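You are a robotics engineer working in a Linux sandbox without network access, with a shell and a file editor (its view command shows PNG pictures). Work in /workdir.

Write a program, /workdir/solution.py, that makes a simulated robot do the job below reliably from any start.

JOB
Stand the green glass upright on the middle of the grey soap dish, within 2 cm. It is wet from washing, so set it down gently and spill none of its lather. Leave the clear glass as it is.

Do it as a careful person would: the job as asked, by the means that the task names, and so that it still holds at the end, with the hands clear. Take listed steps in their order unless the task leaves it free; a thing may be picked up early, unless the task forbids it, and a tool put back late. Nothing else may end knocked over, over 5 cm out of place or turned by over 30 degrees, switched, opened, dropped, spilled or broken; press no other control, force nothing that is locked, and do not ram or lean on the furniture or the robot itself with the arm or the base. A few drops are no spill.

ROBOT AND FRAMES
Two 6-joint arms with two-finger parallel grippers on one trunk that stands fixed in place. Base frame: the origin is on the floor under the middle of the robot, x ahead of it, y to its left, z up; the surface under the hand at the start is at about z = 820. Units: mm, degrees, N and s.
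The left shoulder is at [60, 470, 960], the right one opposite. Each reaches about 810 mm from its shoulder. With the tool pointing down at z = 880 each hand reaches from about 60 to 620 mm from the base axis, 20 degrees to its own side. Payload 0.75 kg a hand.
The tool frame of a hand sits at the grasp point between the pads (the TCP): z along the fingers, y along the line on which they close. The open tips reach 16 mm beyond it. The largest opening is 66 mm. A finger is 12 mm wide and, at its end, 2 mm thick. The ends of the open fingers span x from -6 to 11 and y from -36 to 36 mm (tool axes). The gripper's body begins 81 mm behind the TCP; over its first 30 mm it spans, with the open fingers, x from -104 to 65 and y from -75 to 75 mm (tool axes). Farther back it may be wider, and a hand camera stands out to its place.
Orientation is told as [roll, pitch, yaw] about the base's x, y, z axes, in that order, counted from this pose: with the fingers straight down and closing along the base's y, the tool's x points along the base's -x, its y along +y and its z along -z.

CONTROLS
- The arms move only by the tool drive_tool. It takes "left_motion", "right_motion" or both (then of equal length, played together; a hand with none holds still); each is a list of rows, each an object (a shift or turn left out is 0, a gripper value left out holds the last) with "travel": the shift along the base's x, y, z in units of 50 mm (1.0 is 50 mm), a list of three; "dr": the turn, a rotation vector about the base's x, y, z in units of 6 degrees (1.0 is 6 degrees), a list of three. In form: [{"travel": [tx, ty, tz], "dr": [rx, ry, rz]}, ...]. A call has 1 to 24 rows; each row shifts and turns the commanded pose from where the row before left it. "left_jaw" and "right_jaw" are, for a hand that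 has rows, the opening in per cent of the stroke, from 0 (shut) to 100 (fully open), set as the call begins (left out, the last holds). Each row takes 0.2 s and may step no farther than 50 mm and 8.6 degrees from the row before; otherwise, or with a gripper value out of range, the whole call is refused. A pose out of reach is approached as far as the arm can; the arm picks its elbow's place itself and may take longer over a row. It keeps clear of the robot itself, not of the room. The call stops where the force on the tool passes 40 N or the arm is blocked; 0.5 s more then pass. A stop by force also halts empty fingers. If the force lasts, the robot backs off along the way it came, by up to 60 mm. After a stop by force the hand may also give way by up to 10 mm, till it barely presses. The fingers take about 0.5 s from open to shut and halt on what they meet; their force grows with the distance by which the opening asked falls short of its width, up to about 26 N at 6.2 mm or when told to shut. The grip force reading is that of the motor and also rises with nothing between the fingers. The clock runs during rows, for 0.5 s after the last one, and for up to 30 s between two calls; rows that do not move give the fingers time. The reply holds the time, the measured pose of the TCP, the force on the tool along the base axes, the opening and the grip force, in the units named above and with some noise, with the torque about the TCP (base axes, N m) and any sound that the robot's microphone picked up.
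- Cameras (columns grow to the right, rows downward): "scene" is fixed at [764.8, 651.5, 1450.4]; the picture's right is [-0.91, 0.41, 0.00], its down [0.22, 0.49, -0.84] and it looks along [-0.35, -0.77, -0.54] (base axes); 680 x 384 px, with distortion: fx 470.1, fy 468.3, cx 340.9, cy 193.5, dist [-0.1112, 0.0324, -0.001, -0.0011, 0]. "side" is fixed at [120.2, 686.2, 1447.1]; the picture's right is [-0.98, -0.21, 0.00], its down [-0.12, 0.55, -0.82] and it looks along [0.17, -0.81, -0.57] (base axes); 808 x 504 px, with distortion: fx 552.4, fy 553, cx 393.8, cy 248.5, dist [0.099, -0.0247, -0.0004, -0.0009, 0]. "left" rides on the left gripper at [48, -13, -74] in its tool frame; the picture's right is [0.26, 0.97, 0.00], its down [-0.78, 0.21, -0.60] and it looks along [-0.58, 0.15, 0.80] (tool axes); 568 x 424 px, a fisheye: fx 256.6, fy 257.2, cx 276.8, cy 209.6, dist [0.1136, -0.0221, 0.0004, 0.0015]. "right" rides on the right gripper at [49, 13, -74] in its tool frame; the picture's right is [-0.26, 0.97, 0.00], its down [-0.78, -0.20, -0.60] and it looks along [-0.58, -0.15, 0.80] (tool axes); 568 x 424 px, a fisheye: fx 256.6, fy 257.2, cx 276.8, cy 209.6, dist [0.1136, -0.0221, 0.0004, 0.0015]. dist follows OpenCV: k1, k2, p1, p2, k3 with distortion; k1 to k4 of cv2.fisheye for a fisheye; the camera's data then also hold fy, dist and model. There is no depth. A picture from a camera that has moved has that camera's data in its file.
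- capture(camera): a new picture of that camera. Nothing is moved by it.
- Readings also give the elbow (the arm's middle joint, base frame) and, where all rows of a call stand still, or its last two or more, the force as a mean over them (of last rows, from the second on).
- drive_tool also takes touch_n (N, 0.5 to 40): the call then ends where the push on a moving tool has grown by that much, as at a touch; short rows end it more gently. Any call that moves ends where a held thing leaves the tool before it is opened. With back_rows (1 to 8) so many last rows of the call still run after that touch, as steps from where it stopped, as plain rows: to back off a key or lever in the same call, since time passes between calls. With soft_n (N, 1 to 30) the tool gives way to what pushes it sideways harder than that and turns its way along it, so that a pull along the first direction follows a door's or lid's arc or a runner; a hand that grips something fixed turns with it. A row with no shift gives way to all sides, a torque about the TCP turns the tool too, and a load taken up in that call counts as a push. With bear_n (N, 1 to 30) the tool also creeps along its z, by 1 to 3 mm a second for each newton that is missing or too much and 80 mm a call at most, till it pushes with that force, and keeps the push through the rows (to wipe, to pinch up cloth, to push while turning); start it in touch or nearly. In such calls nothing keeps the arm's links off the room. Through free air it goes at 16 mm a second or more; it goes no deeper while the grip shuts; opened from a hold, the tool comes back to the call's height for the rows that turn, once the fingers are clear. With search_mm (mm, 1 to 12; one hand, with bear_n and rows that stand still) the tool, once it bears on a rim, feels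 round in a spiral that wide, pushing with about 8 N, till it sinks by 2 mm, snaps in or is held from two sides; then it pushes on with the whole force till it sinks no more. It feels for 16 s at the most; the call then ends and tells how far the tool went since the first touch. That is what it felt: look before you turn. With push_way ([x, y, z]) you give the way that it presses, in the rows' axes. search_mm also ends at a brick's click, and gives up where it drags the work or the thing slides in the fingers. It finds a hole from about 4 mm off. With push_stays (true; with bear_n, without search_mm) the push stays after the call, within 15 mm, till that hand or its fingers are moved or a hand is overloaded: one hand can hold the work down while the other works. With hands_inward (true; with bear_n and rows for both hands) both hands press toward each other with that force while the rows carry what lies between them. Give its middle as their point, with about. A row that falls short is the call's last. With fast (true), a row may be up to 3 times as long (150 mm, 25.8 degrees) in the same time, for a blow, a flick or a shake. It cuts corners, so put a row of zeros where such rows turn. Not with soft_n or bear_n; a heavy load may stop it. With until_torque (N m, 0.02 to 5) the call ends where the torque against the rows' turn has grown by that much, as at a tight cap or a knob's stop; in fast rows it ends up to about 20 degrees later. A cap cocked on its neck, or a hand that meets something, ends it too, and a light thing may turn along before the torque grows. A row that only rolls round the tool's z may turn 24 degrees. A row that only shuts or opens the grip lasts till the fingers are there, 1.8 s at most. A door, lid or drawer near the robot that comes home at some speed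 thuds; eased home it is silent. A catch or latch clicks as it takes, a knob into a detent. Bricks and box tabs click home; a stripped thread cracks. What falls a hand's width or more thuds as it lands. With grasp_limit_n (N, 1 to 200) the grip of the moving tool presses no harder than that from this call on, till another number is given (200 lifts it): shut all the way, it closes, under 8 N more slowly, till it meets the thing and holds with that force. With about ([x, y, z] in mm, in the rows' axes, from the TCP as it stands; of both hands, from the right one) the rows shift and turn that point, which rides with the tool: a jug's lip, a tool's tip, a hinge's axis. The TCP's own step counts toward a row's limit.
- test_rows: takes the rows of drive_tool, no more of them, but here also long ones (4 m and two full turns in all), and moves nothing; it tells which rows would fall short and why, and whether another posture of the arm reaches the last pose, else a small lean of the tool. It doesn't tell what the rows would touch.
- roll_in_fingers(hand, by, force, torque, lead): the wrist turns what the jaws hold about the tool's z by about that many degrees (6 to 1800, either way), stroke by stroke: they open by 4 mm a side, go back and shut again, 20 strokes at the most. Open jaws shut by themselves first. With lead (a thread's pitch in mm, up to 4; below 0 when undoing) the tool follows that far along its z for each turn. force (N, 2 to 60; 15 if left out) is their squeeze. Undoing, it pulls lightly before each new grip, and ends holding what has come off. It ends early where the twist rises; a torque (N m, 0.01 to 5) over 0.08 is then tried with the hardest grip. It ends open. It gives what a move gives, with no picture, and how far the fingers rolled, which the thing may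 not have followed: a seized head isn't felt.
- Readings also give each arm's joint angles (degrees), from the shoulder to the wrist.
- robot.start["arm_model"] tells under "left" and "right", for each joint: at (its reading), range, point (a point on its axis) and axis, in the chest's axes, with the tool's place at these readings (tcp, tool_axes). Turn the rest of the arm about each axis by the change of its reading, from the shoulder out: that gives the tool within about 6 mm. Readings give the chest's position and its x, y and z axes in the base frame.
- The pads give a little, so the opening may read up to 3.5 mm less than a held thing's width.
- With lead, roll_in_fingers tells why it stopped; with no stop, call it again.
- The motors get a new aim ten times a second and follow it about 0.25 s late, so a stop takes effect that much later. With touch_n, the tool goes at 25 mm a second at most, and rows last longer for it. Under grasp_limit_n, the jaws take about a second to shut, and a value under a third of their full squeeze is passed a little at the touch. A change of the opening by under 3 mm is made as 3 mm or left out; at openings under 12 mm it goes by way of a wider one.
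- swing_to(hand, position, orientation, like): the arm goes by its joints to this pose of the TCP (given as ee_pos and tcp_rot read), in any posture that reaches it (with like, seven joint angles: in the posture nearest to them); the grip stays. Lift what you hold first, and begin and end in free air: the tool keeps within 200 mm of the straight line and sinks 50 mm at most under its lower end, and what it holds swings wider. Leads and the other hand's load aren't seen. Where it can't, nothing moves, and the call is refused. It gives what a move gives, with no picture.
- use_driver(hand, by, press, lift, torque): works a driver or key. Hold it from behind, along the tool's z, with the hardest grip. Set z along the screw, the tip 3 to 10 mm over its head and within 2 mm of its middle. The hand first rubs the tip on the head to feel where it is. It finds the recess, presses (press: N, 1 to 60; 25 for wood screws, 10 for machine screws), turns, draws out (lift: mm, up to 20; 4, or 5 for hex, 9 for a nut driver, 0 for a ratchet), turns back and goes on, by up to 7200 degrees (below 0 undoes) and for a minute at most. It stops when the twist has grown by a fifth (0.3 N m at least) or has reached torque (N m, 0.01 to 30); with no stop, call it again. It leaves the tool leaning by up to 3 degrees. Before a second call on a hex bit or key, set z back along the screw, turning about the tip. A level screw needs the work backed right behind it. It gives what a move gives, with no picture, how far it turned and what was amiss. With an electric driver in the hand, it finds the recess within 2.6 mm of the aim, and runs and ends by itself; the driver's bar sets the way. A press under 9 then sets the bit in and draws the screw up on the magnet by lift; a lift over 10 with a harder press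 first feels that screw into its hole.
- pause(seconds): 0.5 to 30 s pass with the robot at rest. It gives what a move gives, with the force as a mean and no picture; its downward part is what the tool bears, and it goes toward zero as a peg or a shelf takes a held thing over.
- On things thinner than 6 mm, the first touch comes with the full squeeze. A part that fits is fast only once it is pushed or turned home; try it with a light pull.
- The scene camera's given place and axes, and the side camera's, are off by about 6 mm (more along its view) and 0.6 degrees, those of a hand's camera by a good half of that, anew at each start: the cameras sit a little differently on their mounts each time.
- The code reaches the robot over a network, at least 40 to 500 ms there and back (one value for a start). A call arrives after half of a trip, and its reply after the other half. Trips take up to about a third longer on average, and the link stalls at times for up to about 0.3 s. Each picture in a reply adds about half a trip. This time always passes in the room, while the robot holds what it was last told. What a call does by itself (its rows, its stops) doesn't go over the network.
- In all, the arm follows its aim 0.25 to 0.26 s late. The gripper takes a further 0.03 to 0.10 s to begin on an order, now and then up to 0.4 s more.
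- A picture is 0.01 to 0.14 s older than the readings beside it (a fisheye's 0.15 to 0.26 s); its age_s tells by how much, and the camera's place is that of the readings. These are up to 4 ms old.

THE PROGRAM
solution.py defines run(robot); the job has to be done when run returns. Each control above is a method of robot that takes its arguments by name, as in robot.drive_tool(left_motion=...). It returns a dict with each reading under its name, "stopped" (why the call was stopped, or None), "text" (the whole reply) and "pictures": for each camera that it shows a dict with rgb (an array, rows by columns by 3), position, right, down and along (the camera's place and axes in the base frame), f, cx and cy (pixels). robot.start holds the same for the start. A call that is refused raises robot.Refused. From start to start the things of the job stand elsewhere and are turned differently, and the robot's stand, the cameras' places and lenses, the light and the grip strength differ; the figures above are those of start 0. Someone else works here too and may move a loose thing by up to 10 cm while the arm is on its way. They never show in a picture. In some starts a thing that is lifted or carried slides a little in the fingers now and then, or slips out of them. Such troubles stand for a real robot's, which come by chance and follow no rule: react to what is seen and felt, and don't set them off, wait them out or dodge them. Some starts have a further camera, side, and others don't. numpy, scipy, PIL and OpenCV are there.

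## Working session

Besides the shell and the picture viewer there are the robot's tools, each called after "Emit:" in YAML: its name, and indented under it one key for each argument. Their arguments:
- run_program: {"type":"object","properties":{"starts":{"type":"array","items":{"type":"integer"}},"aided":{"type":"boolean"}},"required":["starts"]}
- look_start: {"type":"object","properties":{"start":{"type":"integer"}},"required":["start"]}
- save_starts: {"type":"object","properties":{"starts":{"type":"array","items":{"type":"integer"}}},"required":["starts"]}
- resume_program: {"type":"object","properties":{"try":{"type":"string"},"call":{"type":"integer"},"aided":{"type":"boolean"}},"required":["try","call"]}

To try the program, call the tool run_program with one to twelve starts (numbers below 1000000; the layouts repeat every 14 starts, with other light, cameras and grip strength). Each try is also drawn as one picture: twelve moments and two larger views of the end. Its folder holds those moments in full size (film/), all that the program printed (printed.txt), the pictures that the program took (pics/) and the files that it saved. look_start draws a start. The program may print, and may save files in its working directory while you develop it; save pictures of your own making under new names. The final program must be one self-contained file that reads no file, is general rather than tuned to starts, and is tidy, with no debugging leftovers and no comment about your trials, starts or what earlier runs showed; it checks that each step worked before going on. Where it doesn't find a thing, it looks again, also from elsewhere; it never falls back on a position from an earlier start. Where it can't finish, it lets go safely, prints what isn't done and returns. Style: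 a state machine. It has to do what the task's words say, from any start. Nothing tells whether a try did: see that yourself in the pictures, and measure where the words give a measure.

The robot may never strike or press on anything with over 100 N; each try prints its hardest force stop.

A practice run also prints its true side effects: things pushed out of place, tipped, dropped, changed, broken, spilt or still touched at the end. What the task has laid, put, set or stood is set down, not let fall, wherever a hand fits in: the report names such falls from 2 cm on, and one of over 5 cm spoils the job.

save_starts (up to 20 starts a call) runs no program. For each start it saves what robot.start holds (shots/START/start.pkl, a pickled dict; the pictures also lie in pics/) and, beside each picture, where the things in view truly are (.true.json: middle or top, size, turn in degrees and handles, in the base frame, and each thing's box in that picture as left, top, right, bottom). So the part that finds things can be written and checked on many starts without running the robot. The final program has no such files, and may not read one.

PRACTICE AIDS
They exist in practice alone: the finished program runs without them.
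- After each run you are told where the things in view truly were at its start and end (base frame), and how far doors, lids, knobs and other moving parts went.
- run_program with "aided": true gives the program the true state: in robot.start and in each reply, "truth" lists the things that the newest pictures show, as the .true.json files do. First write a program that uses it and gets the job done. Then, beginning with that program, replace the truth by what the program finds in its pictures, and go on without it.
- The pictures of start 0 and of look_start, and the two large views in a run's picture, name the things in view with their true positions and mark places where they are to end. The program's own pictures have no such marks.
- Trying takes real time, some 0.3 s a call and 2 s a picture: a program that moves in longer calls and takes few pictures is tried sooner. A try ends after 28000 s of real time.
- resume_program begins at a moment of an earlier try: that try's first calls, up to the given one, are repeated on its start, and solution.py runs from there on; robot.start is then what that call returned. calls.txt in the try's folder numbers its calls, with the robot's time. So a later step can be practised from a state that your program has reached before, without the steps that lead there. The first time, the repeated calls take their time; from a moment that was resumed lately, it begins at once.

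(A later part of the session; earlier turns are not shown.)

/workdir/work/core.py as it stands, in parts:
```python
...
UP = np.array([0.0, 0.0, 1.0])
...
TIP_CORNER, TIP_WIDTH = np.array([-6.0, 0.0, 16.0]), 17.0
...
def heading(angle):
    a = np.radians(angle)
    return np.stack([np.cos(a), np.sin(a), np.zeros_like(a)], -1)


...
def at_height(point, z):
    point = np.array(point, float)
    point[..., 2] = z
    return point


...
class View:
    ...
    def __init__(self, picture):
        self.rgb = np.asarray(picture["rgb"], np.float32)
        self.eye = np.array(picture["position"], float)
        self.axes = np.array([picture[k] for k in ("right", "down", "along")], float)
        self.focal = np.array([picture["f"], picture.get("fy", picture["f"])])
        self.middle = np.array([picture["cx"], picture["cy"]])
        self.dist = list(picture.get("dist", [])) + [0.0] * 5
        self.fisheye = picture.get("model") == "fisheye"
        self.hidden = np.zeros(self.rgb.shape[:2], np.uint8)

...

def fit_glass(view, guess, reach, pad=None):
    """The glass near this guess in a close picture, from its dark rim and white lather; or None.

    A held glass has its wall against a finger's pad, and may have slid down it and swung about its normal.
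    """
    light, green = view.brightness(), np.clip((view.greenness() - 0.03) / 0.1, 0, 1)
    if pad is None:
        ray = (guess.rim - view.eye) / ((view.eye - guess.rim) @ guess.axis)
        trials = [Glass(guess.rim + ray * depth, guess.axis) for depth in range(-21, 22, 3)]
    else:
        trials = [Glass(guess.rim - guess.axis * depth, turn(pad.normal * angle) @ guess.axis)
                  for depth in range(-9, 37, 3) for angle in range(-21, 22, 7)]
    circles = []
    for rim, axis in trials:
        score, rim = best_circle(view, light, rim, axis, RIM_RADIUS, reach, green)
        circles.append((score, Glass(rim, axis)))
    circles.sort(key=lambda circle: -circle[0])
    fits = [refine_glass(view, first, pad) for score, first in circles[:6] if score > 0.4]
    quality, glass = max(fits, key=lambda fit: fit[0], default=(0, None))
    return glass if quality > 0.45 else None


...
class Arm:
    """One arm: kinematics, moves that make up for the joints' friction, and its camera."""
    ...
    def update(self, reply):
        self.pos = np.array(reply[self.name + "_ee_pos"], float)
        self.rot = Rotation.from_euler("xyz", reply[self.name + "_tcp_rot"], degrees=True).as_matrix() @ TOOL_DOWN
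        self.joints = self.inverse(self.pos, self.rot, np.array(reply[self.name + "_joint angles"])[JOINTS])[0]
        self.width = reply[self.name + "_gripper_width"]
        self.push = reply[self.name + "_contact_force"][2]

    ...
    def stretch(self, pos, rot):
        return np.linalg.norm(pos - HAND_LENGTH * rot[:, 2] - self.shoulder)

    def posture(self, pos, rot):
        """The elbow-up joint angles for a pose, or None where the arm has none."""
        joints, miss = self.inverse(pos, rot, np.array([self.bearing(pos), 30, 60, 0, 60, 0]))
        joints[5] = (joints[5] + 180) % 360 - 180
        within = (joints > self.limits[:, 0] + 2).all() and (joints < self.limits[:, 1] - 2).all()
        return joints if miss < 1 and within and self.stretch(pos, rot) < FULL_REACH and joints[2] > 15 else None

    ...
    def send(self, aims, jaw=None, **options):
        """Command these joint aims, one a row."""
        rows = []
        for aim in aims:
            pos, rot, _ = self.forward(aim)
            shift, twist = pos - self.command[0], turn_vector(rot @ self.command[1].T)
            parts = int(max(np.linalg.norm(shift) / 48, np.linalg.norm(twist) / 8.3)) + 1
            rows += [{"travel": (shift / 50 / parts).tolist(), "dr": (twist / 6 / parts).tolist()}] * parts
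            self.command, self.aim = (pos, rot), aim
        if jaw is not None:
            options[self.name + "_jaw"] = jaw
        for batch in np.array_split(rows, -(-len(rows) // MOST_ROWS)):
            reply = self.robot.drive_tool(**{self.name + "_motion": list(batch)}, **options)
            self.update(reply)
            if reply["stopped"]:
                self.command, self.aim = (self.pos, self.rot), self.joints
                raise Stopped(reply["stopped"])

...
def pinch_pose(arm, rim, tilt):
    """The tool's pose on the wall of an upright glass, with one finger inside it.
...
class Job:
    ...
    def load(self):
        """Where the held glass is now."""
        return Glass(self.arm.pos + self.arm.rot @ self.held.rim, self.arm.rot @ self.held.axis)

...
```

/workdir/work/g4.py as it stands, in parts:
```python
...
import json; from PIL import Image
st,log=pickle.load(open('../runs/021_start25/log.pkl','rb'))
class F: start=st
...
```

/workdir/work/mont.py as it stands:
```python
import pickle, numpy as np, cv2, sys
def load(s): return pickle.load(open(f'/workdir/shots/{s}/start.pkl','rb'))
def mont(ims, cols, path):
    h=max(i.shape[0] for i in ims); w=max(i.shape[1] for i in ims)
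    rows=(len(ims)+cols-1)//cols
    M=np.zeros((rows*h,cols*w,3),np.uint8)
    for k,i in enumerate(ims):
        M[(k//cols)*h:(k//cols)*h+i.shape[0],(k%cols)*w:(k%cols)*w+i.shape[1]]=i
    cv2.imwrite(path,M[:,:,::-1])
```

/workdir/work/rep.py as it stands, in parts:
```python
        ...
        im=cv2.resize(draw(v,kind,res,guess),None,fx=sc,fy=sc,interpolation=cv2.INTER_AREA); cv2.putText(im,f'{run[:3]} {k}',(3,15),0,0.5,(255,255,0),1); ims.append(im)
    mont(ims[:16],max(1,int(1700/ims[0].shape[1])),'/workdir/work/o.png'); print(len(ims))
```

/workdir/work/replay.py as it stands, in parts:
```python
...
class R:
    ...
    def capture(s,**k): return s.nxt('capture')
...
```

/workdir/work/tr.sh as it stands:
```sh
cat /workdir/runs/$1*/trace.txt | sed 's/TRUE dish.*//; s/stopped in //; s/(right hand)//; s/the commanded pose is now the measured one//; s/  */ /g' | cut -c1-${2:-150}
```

View /workdir/runs/030_start90/film.png

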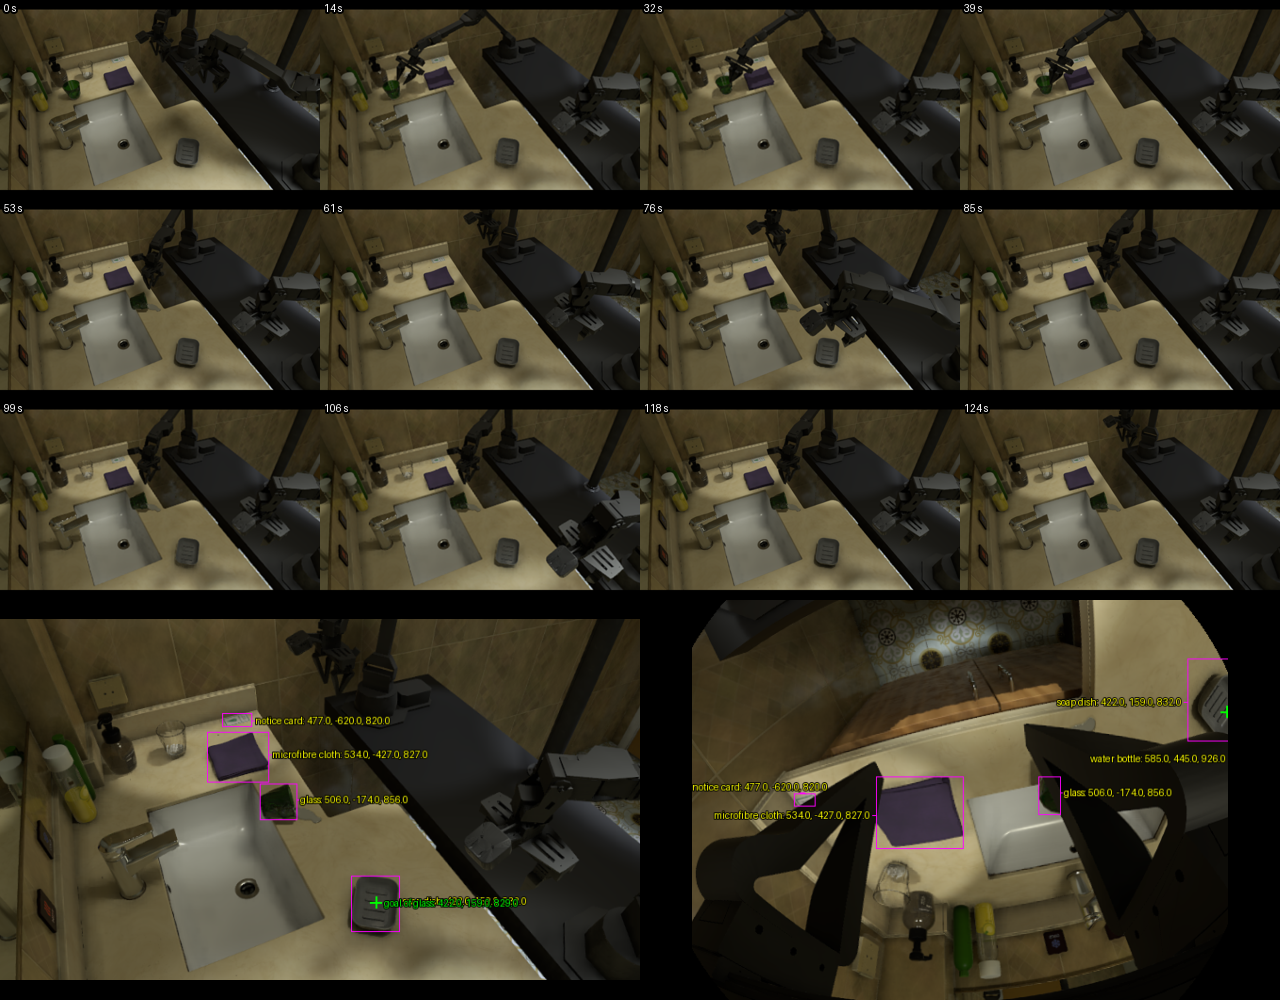

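```bash
cd /workdir; ls runs/030_start90/pics/*.png | xargs -n1 basename | sed 's/.png//' | tr '\n' ' '; echo; awk '{printf "%s:%s%s ", $1,$2,($4=="capture"?"C":"")}' runs/030_start90/calls.txt | cut -c1-900
```

```text
000_left 000_right 000_scene 000_side 005_right 008_right 010_right 012_right 021_right 033_scene 034_right 035_left 036_side 042_right 045_right 046_scene 047_right 048_left 049_side 051_right 055_scene 056_right 057_left 058_side 060_right 061_scene 062_right 063_left 064_side 066_right 070_scene 071_right 072_left 073_side 077_right 078_scene 079_right 080_left 081_side 083_right 087_scene 088_right 089_left 090_side 094_right 095_scene 096_right 097_left 098_side 100_right 104_scene 105_right 106_left 107_side 111_right 112_scene 113_right 114_left 115_side 117_right 
1:4.2 2:8.1 3:12.1 4:12.1C 5:14.0 6:14.1C 7:16.5 8:16.6C 9:18.0 10:18.1C 11:19.6 12:20.6 13:21.7 14:23.9 15:24.8 16:26.2 17:26.2C 18:27.8 19:28.9 20:31.7 21:32.9 22:34.0 23:35.6 24:36.5 25:37.5 26:38.6 27:38.7C 28:38.8C 29:38.8C 30:38.9C 31:43.3 32:44.2 33:46.2 34:49.2 35:49.2C 36:50.9 37:51.0C 38:52.6C 39:52.7C 40:52.8C 41:52.8C 42:55.4 43:55.4C 44:57.9 45:60.8 46:60.9C 47:61.0C 48:61.0C 49:61.1C 50:65.2 51:65.2C 52:66.5C 53:66.6C 54:66.7C 55:66.8C 56:69.0 57:69.0C 58:73.0 59:76.2 60:76.2C 61:76.3C 62:76.4C 63:76.4C 64:80.4 65:83.6 66:83.6C 67:84.8C 68:84.9C 69:85.0C 70:85.1C 71:87.3 72:87.3C 73:90.6 74:93.1 75:93.2C 76:93.2C 77:93.3C 78:93.4C 79:96.4 80:99.0 81:99.1C 82:100.3C 83:100.4C 84:100.5C 85:100.5C 86:102.7 87:102.8C 88:105.9 89:109.7 90:109.7C 91:109.8C 92:109.9C 93:109.9C 94:112.8 95:116.6 96:116.6C 97:117.7C 98:117.8C 99:117.9C 100:117.9C 101:120.2 102:120.2C 103:124.3 
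```

```bash
cd /workdir/work; python - <<'E'
from mont import *
import json
from core import *
np.set_printoptions(precision=1,suppress=True)
ims=[]
for n in ['012_right','021_right','034_right','042_right','033_scene','046_scene']:
    p=f'/workdir/runs/030_start90/pics/{n}'
    im=cv2.imread(p+'.png')[:,:,::-1]
    im=(255*(im/255.)**0.6).astype(np.uint8)
    if 'right' in n:
        j=json.load(open(p+'.json')); ax=np.array([j[k] for k in('right','down','along')])
        m=np.array([[-0.26,0.97,0],[-0.78,-0.20,-0.60],[-0.58,-0.15,0.80]])
        R=Rotation.from_matrix(ax.T@m).as_matrix(); print(n,np.array(j['position'])-R@[49,13,-74],'z',R[:,2]*100)
    else: im=cv2.resize(im[60:272,90:374],None,fx=2,fy=2)
    im=np.ascontiguousarray(im); cv2.putText(im,n,(3,15),0,0.5,(255,255,0),1); ims.append(im)
mont(ims,3,'/workdir/work/o.png')
E
cat > ../solution.py <<'E'
def run(robot):
    for k in ("time_s","right_ee_pos","right_tcp_rot","right_contact_force","right_gripper_width","stopped"): print(k, robot.start.get(k), end="; ")
    r = robot.capture(camera="right")
    print([(t["centre"], t["tilt"]) for t in r.get("truth", []) if t["name"] == "glass"])
E
```

```text
012_right [ 772.5 -367.5  875.7] z [ 62.8  24.6 -73.9]
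021_right [ 772.1 -369.7  902.1] z [ 64.2  24.3 -72.7]
034_right [ 684.1 -372.   896.7] z [ 56.8  29.  -77.1]
042_right [ 411.7 -180.   961.6] z [ 15.1  14.  -97.9]
```

View /workdir/work/o.png

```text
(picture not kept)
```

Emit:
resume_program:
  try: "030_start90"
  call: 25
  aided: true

```text
start 90: the program ran to its end; ended at 38 s after 1 calls; force stops 3, the hardest at 40 N; side effects: glass green is still touched; picture: runs/031_start90/film.png
truly, at the start (base frame, mm): glass middle [786.0, -393.0, 857.0], turned -138.0 degrees; soap dish middle [422.0, 159.0, 832.0], turned -126.0 degrees; microfibre cloth middle [534.0, -427.0, 827.0], its own corners [[467.0, -348.0, 821.0], [465.0, -361.0, 823.0], [461.0, -359.0, 827.0], [472.0, -351.0, 831.0]], 27% lying open; notice card middle [477.0, -620.0, 820.0], turned -90.0 degrees
truly, at the end (base frame, mm): glass middle [719.0, -399.0, 859.0], turned -116.0 degrees; soap dish middle [422.0, 159.0, 832.0], turned -126.0 degrees; glass middle [684.0, -533.0, 862.0], turned -90.0 degrees; microfibre cloth middle [534.0, -427.0, 827.0], its own corners [[467.0, -348.0, 821.0], [465.0, -361.0, 823.0], [461.0, -359.0, 827.0], [472.0, -351.0, 831.0]], 27% lying open; foam soap bottle middle [837.0, -528.0, 884.0], turned -134.0 degrees; foam soap pump middle [839.0, -524.0, 980.0], slid to -0.0 (shut 0.0, open 15.0); lemon mouthwash bottle middle [949.0, -368.0, 914.0], turned -118.0 degrees; aloe shower gel bottle middle [944.0, -436.0, 918.0], turned -178.0 degrees; mouthwash cap middle [949.0, -368.0, 1009.0], turned -118.0 degrees; shower gel cap middle [944.0, -436.0, 1014.0], turned -178.0 degrees; socket lid middle [816.0, -634.0, 995.0], turned to -0.0 degrees (shut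 0.0, open 100.0); white lid middle [585.0, 445.0, 1030.0], turned -60.0 degrees; notice card middle [477.0, -620.0, 820.0], turned -90.0 degrees; tap lever middle [859.0, -94.0, 970.0], turned to -0.0 degrees (shut 0.0, open 25.0); temperature lever middle [872.0, -94.0, 953.0], turned to -3.0 degrees (shut -45.0, open 45.0); water bottle middle [585.0, 445.0, 926.0], turned -60.0 degrees
truly, parts that move: dish soap pump slides from 0 (shut) to 15 (open) mm: -0 at the start, -0 to -0 on the way, -0 at the end; top right drawer slides from 0 (shut) to 380 (open) mm: 0 at the start, 0 to 0 on the way, 0 at the end; tap lever turns from 0 (shut) to 25 (open) degrees: -0 at the start, -0 to -0 on the way, -0 at the end; drain stopper turns from 0 (shut) to 90 (open) degrees: 90 at the start, 90 to 90 on the way, 90 at the end; temperature lever turns from -45 (shut) to 45 (open) degrees: -3 at the start, -3 to -3 on the way, -3 at the end; foam soap pump slides from 0 (shut) to 15 (open) mm: -0 at the start, -0 to -0 on the way, -0 at the end; socket lid turns from 0 (shut) to 100 (open) degrees: -0 at the start, -0 to -0 on the way, -0 at the end
time_s 37.5; right_ee_pos [684.6, -372.2, 897.1]; right_tcp_rot [13.8, 38.9, -132.0]; right_contact_force [-6.0, 1.9, 23.4]; right_gripper_width 2.6; stopped None; [([719.0, -399.0, 859.0], 5), ([684.0, -533.0, 862.0], 0)]
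```

```bash
cd /workdir; cp solution.py work/peek.py; cp work/core.py solution.py
```

```text
(no output)
```

```bash
cd /workdir/work; cat > depth.py <<'E'
import sys,glob,os; from rep import *
for d in sorted(sum([glob.glob(f'/workdir/runs/{p}_*') for p in sys.argv[1:]],[])):
    run=os.path.basename(d); out=[]; held=False
    st,log=pickle.load(open(d+'/log.pkl','rb'))
    class F: start=st
    arms={h:Arm(F,h) for h in('left','right')}
    for e in log:
        if e[0]=='drive_tool':
            for a in arms.values(): a.update(e[2])
        if e[0]=='capture': h=e[1]['camera']
        if e[0]=='fit_glass':
            a=arms[h]
            if a.width>15: held=False; continue
            tip=a.pos+a.rot@TIP_CORNER; g=e[1][2]; dep=lambda g:(g[0]-tip)@g[1]
            if not held: out.append('|%s%.0f>'%(h[0],dep(g))); held=True
            out.append('--' if e[2] is None else '%.0f'%dep(e[2]))
    print(run[1:3]+run[9:],' '.join(out).replace('> ','>'))
E
python depth.py 024 025 026 029
```

```text
2425 |r42>41 28 |l41>41 44
2428 |r38>36 35 |l38>38 40
2429 |r38>38 38 |l39>38 39
2430 |r34>22 |r45>42 30 |l43>44 43
2431 |r40>46 45 |l35>36 38
2433 |r40>39 40 |l41>41 41
2435 |r29>29 |r39>42 41 |l42>42 41
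2436 |r39>38 24 |l40>42 43
2437 |r30>30 |r39>41 43 |l39>38 38
2439 |r40>41 38 |l40>36 36
2441 |r29>26 |r39>39 39 |l40>34 35
2453 |r41>45 45 |l41>40 37
2560 |r41>43 32 |l38>42 42
2561 |r38>36 39 |l36>37 35
2562 |r26>26 |r42>40 34 |l40>43 43
2563 |r28>28 |r37>38 36 |l41>42 44
2564 |r40>38 36 |l41>42 38
2565 |r29>28 |r39>43 39 |l40>40 41
2566 |r40>44 45 |l35>39 38
2567 |r35>35 |r41>-- |r42>44 43 |l40>41 40
2568 |r41>41 42 |l39>38 39
2569 |r23>19 |r40>40 40 |l39>39 40
2570 |r38>40 33 |l38>41 40
2571 |r38>39 39 |l41>45 43
261 |r36>37 36 |l41>42 43 44
2610 |r39>42 42 |l38>42 41 39
2612 |r38>38 39 |l44>42 40 40
263 |r41>46 38 |l39>41 41
264 |r43>45 40 |l39>38 31 32 33
268 |r41>42 35 |l39>37 39
2973 |r41>-- |r42>31 27 |l35>35 36
2974 |r40>42 42 |l38>29 25
2976 |r25>21 |r42>42 2 |l38>39 38
```

```bash
cd /workdir/work; sh tr.sh 029_start76 150 | sed -n '/53.4 LIFT/,/PLAN/p'; python rep.py 029_start76,029_start73 49,52 0.75
```

```text
 53.4 LIFT right [ 694.7 -384.2 864.2] w 7.2 tilt 20 elbow 49
 53.4 held [ 2.5 38.7 -15.8] [ 18.2 15.4 -52.1]
 56.0 cap 49 right TRUE glass [722.0, -404.0, 904.0] tilt 5 
 56.0 glass q0.53 mid [ 722.5 -406.5 895. ] axis [0.3 0.1] d [-0.9 0.8 2.2]
 56.0 CARRY right [ 696.5 -385.1 907.9] w 7.2 tilt 20 elbow 40
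 62.2 cap 52 right TRUE glass [347.0, -25.0, 883.0] tilt 8 
 62.2 glass q0.75 mid [355. -33.4 869.5] axis [-3.4 -0.9] d [ 5.1 14.8 -36.5]
 62.2 ALIGN right [313.8 -55.9 919.7] w 2.4 tilt 20 elbow 98
 62.2 goal [350. -40. 820.] held [ 2.8 40.8 21.7] [ 19.3 6.2 -53.6] off [-3.3 -6.1 -8.4]
 65.0 LOWER right [310.6 -62. 953.9] w 2.4 tilt 20 elbow 92
 65.0 goal [350. -40. 820.] held [ 2.8 40.8 21.7] [ 19.3 6.2 -53.6] off [ -0.1 0.1 -42.6]
 74.8 RELEASE right [310. -60.5 901.4] w 2.4 tilt 20 elbow 97
 74.8 off [-0.5 1.4 -9.9]
 79.4 PLAN right [315.3 -90.6 991.8] w 36.4 tilt 20 elbow 93
4
```

View /workdir/work/o.png

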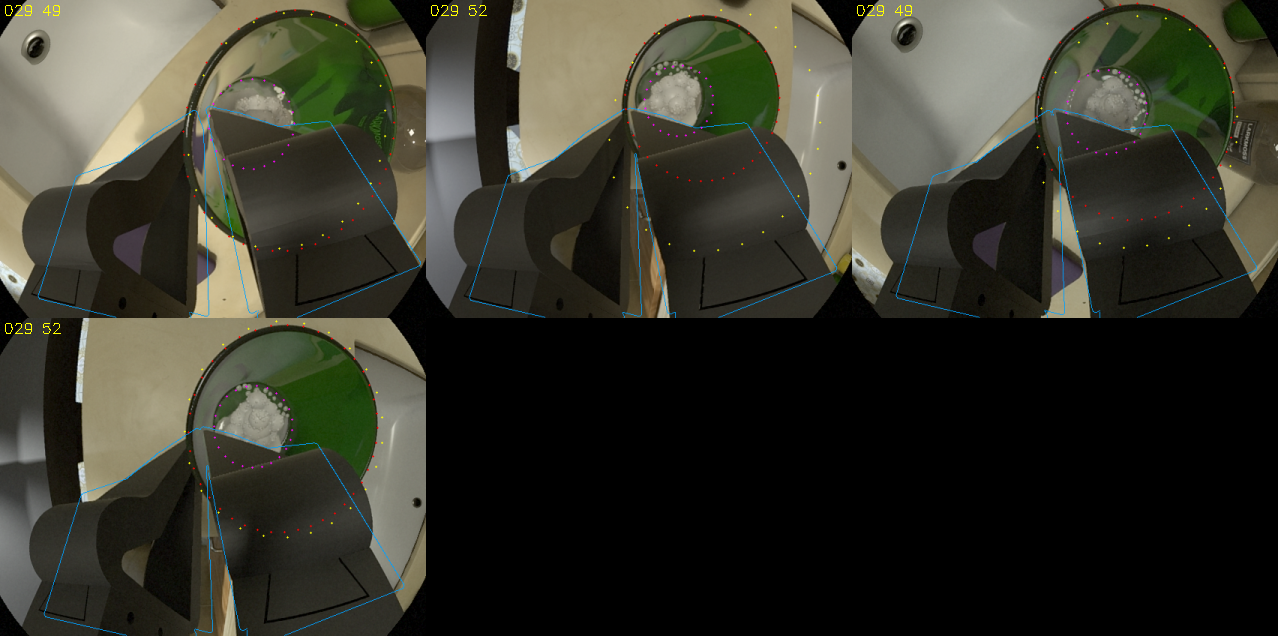

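```bash
cd /workdir/work; cat > t9.py <<'E'
import glob,pickle,core; from core import *
st,log=pickle.load(open(glob.glob('/workdir/runs/029_start76')[0]+'/log.pkl','rb'))
class F: start=st
a=Arm(F,'right'); print(a.shoulder)
for lean,tilt in [(12,0),(14,0),(16,0),(18,0),(20,0),(12,10),(12,15),(12,20),(12,25),(16,20),(16,25),(12,30),(12,35),(12,40),(12,45),(12,50),(12,55)]:
    core.LEAN=lean; o=[]
    for lim in (575,585,602):
        D=max(d for d in range(600,800) if a.stretch(*pinch_pose(a,at_height(a.shoulder+heading(6.0)*d,895),tilt))<=lim); o.append(D)
    p,r=pinch_pose(a,at_height(a.shoulder+heading(6.0)*o[0],895),tilt)
    print(lean,tilt,o,'elbow %.0f'%a.posture(p,r)[2],'lifted stretch %.0f'%a.stretch(p+UP*42,r))
E
python t9.py; cat gset.py; cat g2.py
```

```text
[  59.9 -470.   960. ]
12 0 [641, 651, 668] elbow 48 lifted stretch 584
14 0 [647, 657, 675] elbow 48 lifted stretch 584
16 0 [653, 664, 681] elbow 48 lifted stretch 583
18 0 [660, 670, 687] elbow 48 lifted stretch 584
20 0 [666, 676, 693] elbow 48 lifted stretch 584
12 10 [647, 657, 675] elbow 48 lifted stretch 583
12 15 [655, 665, 682] elbow 48 lifted stretch 584
12 20 [664, 674, 691] elbow 48 lifted stretch 583
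12 25 [674, 684, 702] elbow 48 lifted stretch 582
16 20 [673, 683, 700] elbow 48 lifted stretch 583
16 25 [682, 692, 709] elbow 48 lifted stretch 582
12 30 [689, 699, 716] elbow 48 lifted stretch 582
12 35 [704, 714, 731] elbow 48 lifted stretch 582
12 40 [717, 728, 745] elbow 48 lifted stretch 581
12 45 [730, 740, 757] elbow 48 lifted stretch 581
12 50 [742, 752, 769] elbow 48 lifted stretch 580
12 55 [752, 762, 779] elbow 48 lifted stretch 579
import sys,glob,pickle; from rep import *
out=[]
for d in sorted(glob.glob('/workdir/runs/01[5-9]*')+glob.glob('/workdir/runs/02*')):
    run=d.split('/')[-1]
    try: st,log=pickle.load(open(d+'/log.pkl','rb'))
    except Exception as e: continue
    class F: start=st
    if 'arm_model' not in st: continue
    arms={h:Arm(F,h) for h in('left','right')}
    for i,e in enumerate(log):
        if e[0]=='capture': pic=list(e[2]['pictures'].values())[0]; k=i+1; tr=e[2].get('truth',[]); h=e[1]['camera']
        if e[0]=='drive_tool':
            for a in arms.values(): a.update(e[2])
        if e[0]=='fit_glass':
            a=arms[h]; v=a.view(pic); v.rgb=v.rgb.astype(np.uint8)
            tg=[t for t in tr if t['name']=='glass' and t['size'][2]==75]
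            if not tg: continue
            if a.width>15:
                if e[2] is not None: g=Glass(*e[2]); stand=(g.rim-37.5*g.axis-tg[0]['centre'],g.axis); n=0
                kind='stand'
            else: n+=1; kind='lift' if n==1 else 'later'
            out.append(dict(run=run,k=k,kind=kind,view=v.__dict__,guess=e[1][2],reach=e[1][3],old=e[2],stand=stand,tg=tg[0],pos=a.pos,rot=a.rot,width=a.width,side=a.side))
pickle.dump(out,open('gset.pkl','wb')); print(len(out),Counter(o['kind'] for o in out))
from rep import *
import core, multiprocessing as mp
G=pickle.load(open('gset.pkl','rb'))
def mk(o):
    v=View.__new__(View); v.__dict__.update(o['view']); v.rgb=v.rgb.astype(np.float32); return v
RG=core.refine_glass
def one(o):
    Q=[0]
    def r(*a): x=RG(*a); Q.append(x[0]); return x
    core.refine_glass=r
    n=-o['side']*o['rot'][:,1]; pad=Pad(o['pos']-n*o['width']/2,n) if o['kind']!='stand' else None
    t=time.time(); g=core.fit_glass(mk(o),Glass(*o["guess"]),12 if pad else o["reach"],pad)
    return g and tuple(g),max(Q),time.time()-t
if __name__=='__main__':
    kind=sys.argv[1]; verbose=len(sys.argv)>4
    S=[o for o in G if o['kind']==kind]; R=mp.Pool(2).map(one,S); E=[];T=[]
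    for o,(g,q,t) in zip(S,R):
        if g is None: print('NONE',o['run'],o['k'],q); continue
        g=Glass(*g); e=g.rim-37.5*g.axis-o['tg']['centre']-o['stand'][0]; tl=np.linalg.norm(turn_between(g.axis,o['stand'][1])); E.append(e); T.append(tl-o['tg']['tilt'])
        if verbose and (np.abs(e).max()>2.2 or abs(T[-1])>3): print(o['run'],o['k'],e,'q%.2f tilt %.0f/%d %.1fs'%(q,tl,o['tg']['tilt'],t))
    E=np.array(E); n=np.linalg.norm(E,axis=1); print('mean',E.mean(0),'median %.2f p90 %.2f max %.1f'%(np.median(n),np.percentile(n,90),n.max()),'tilt rms %.1f'%np.sqrt(np.mean(np.square(T))),'q %.2f'%np.mean([r[1] for r in R]))
```

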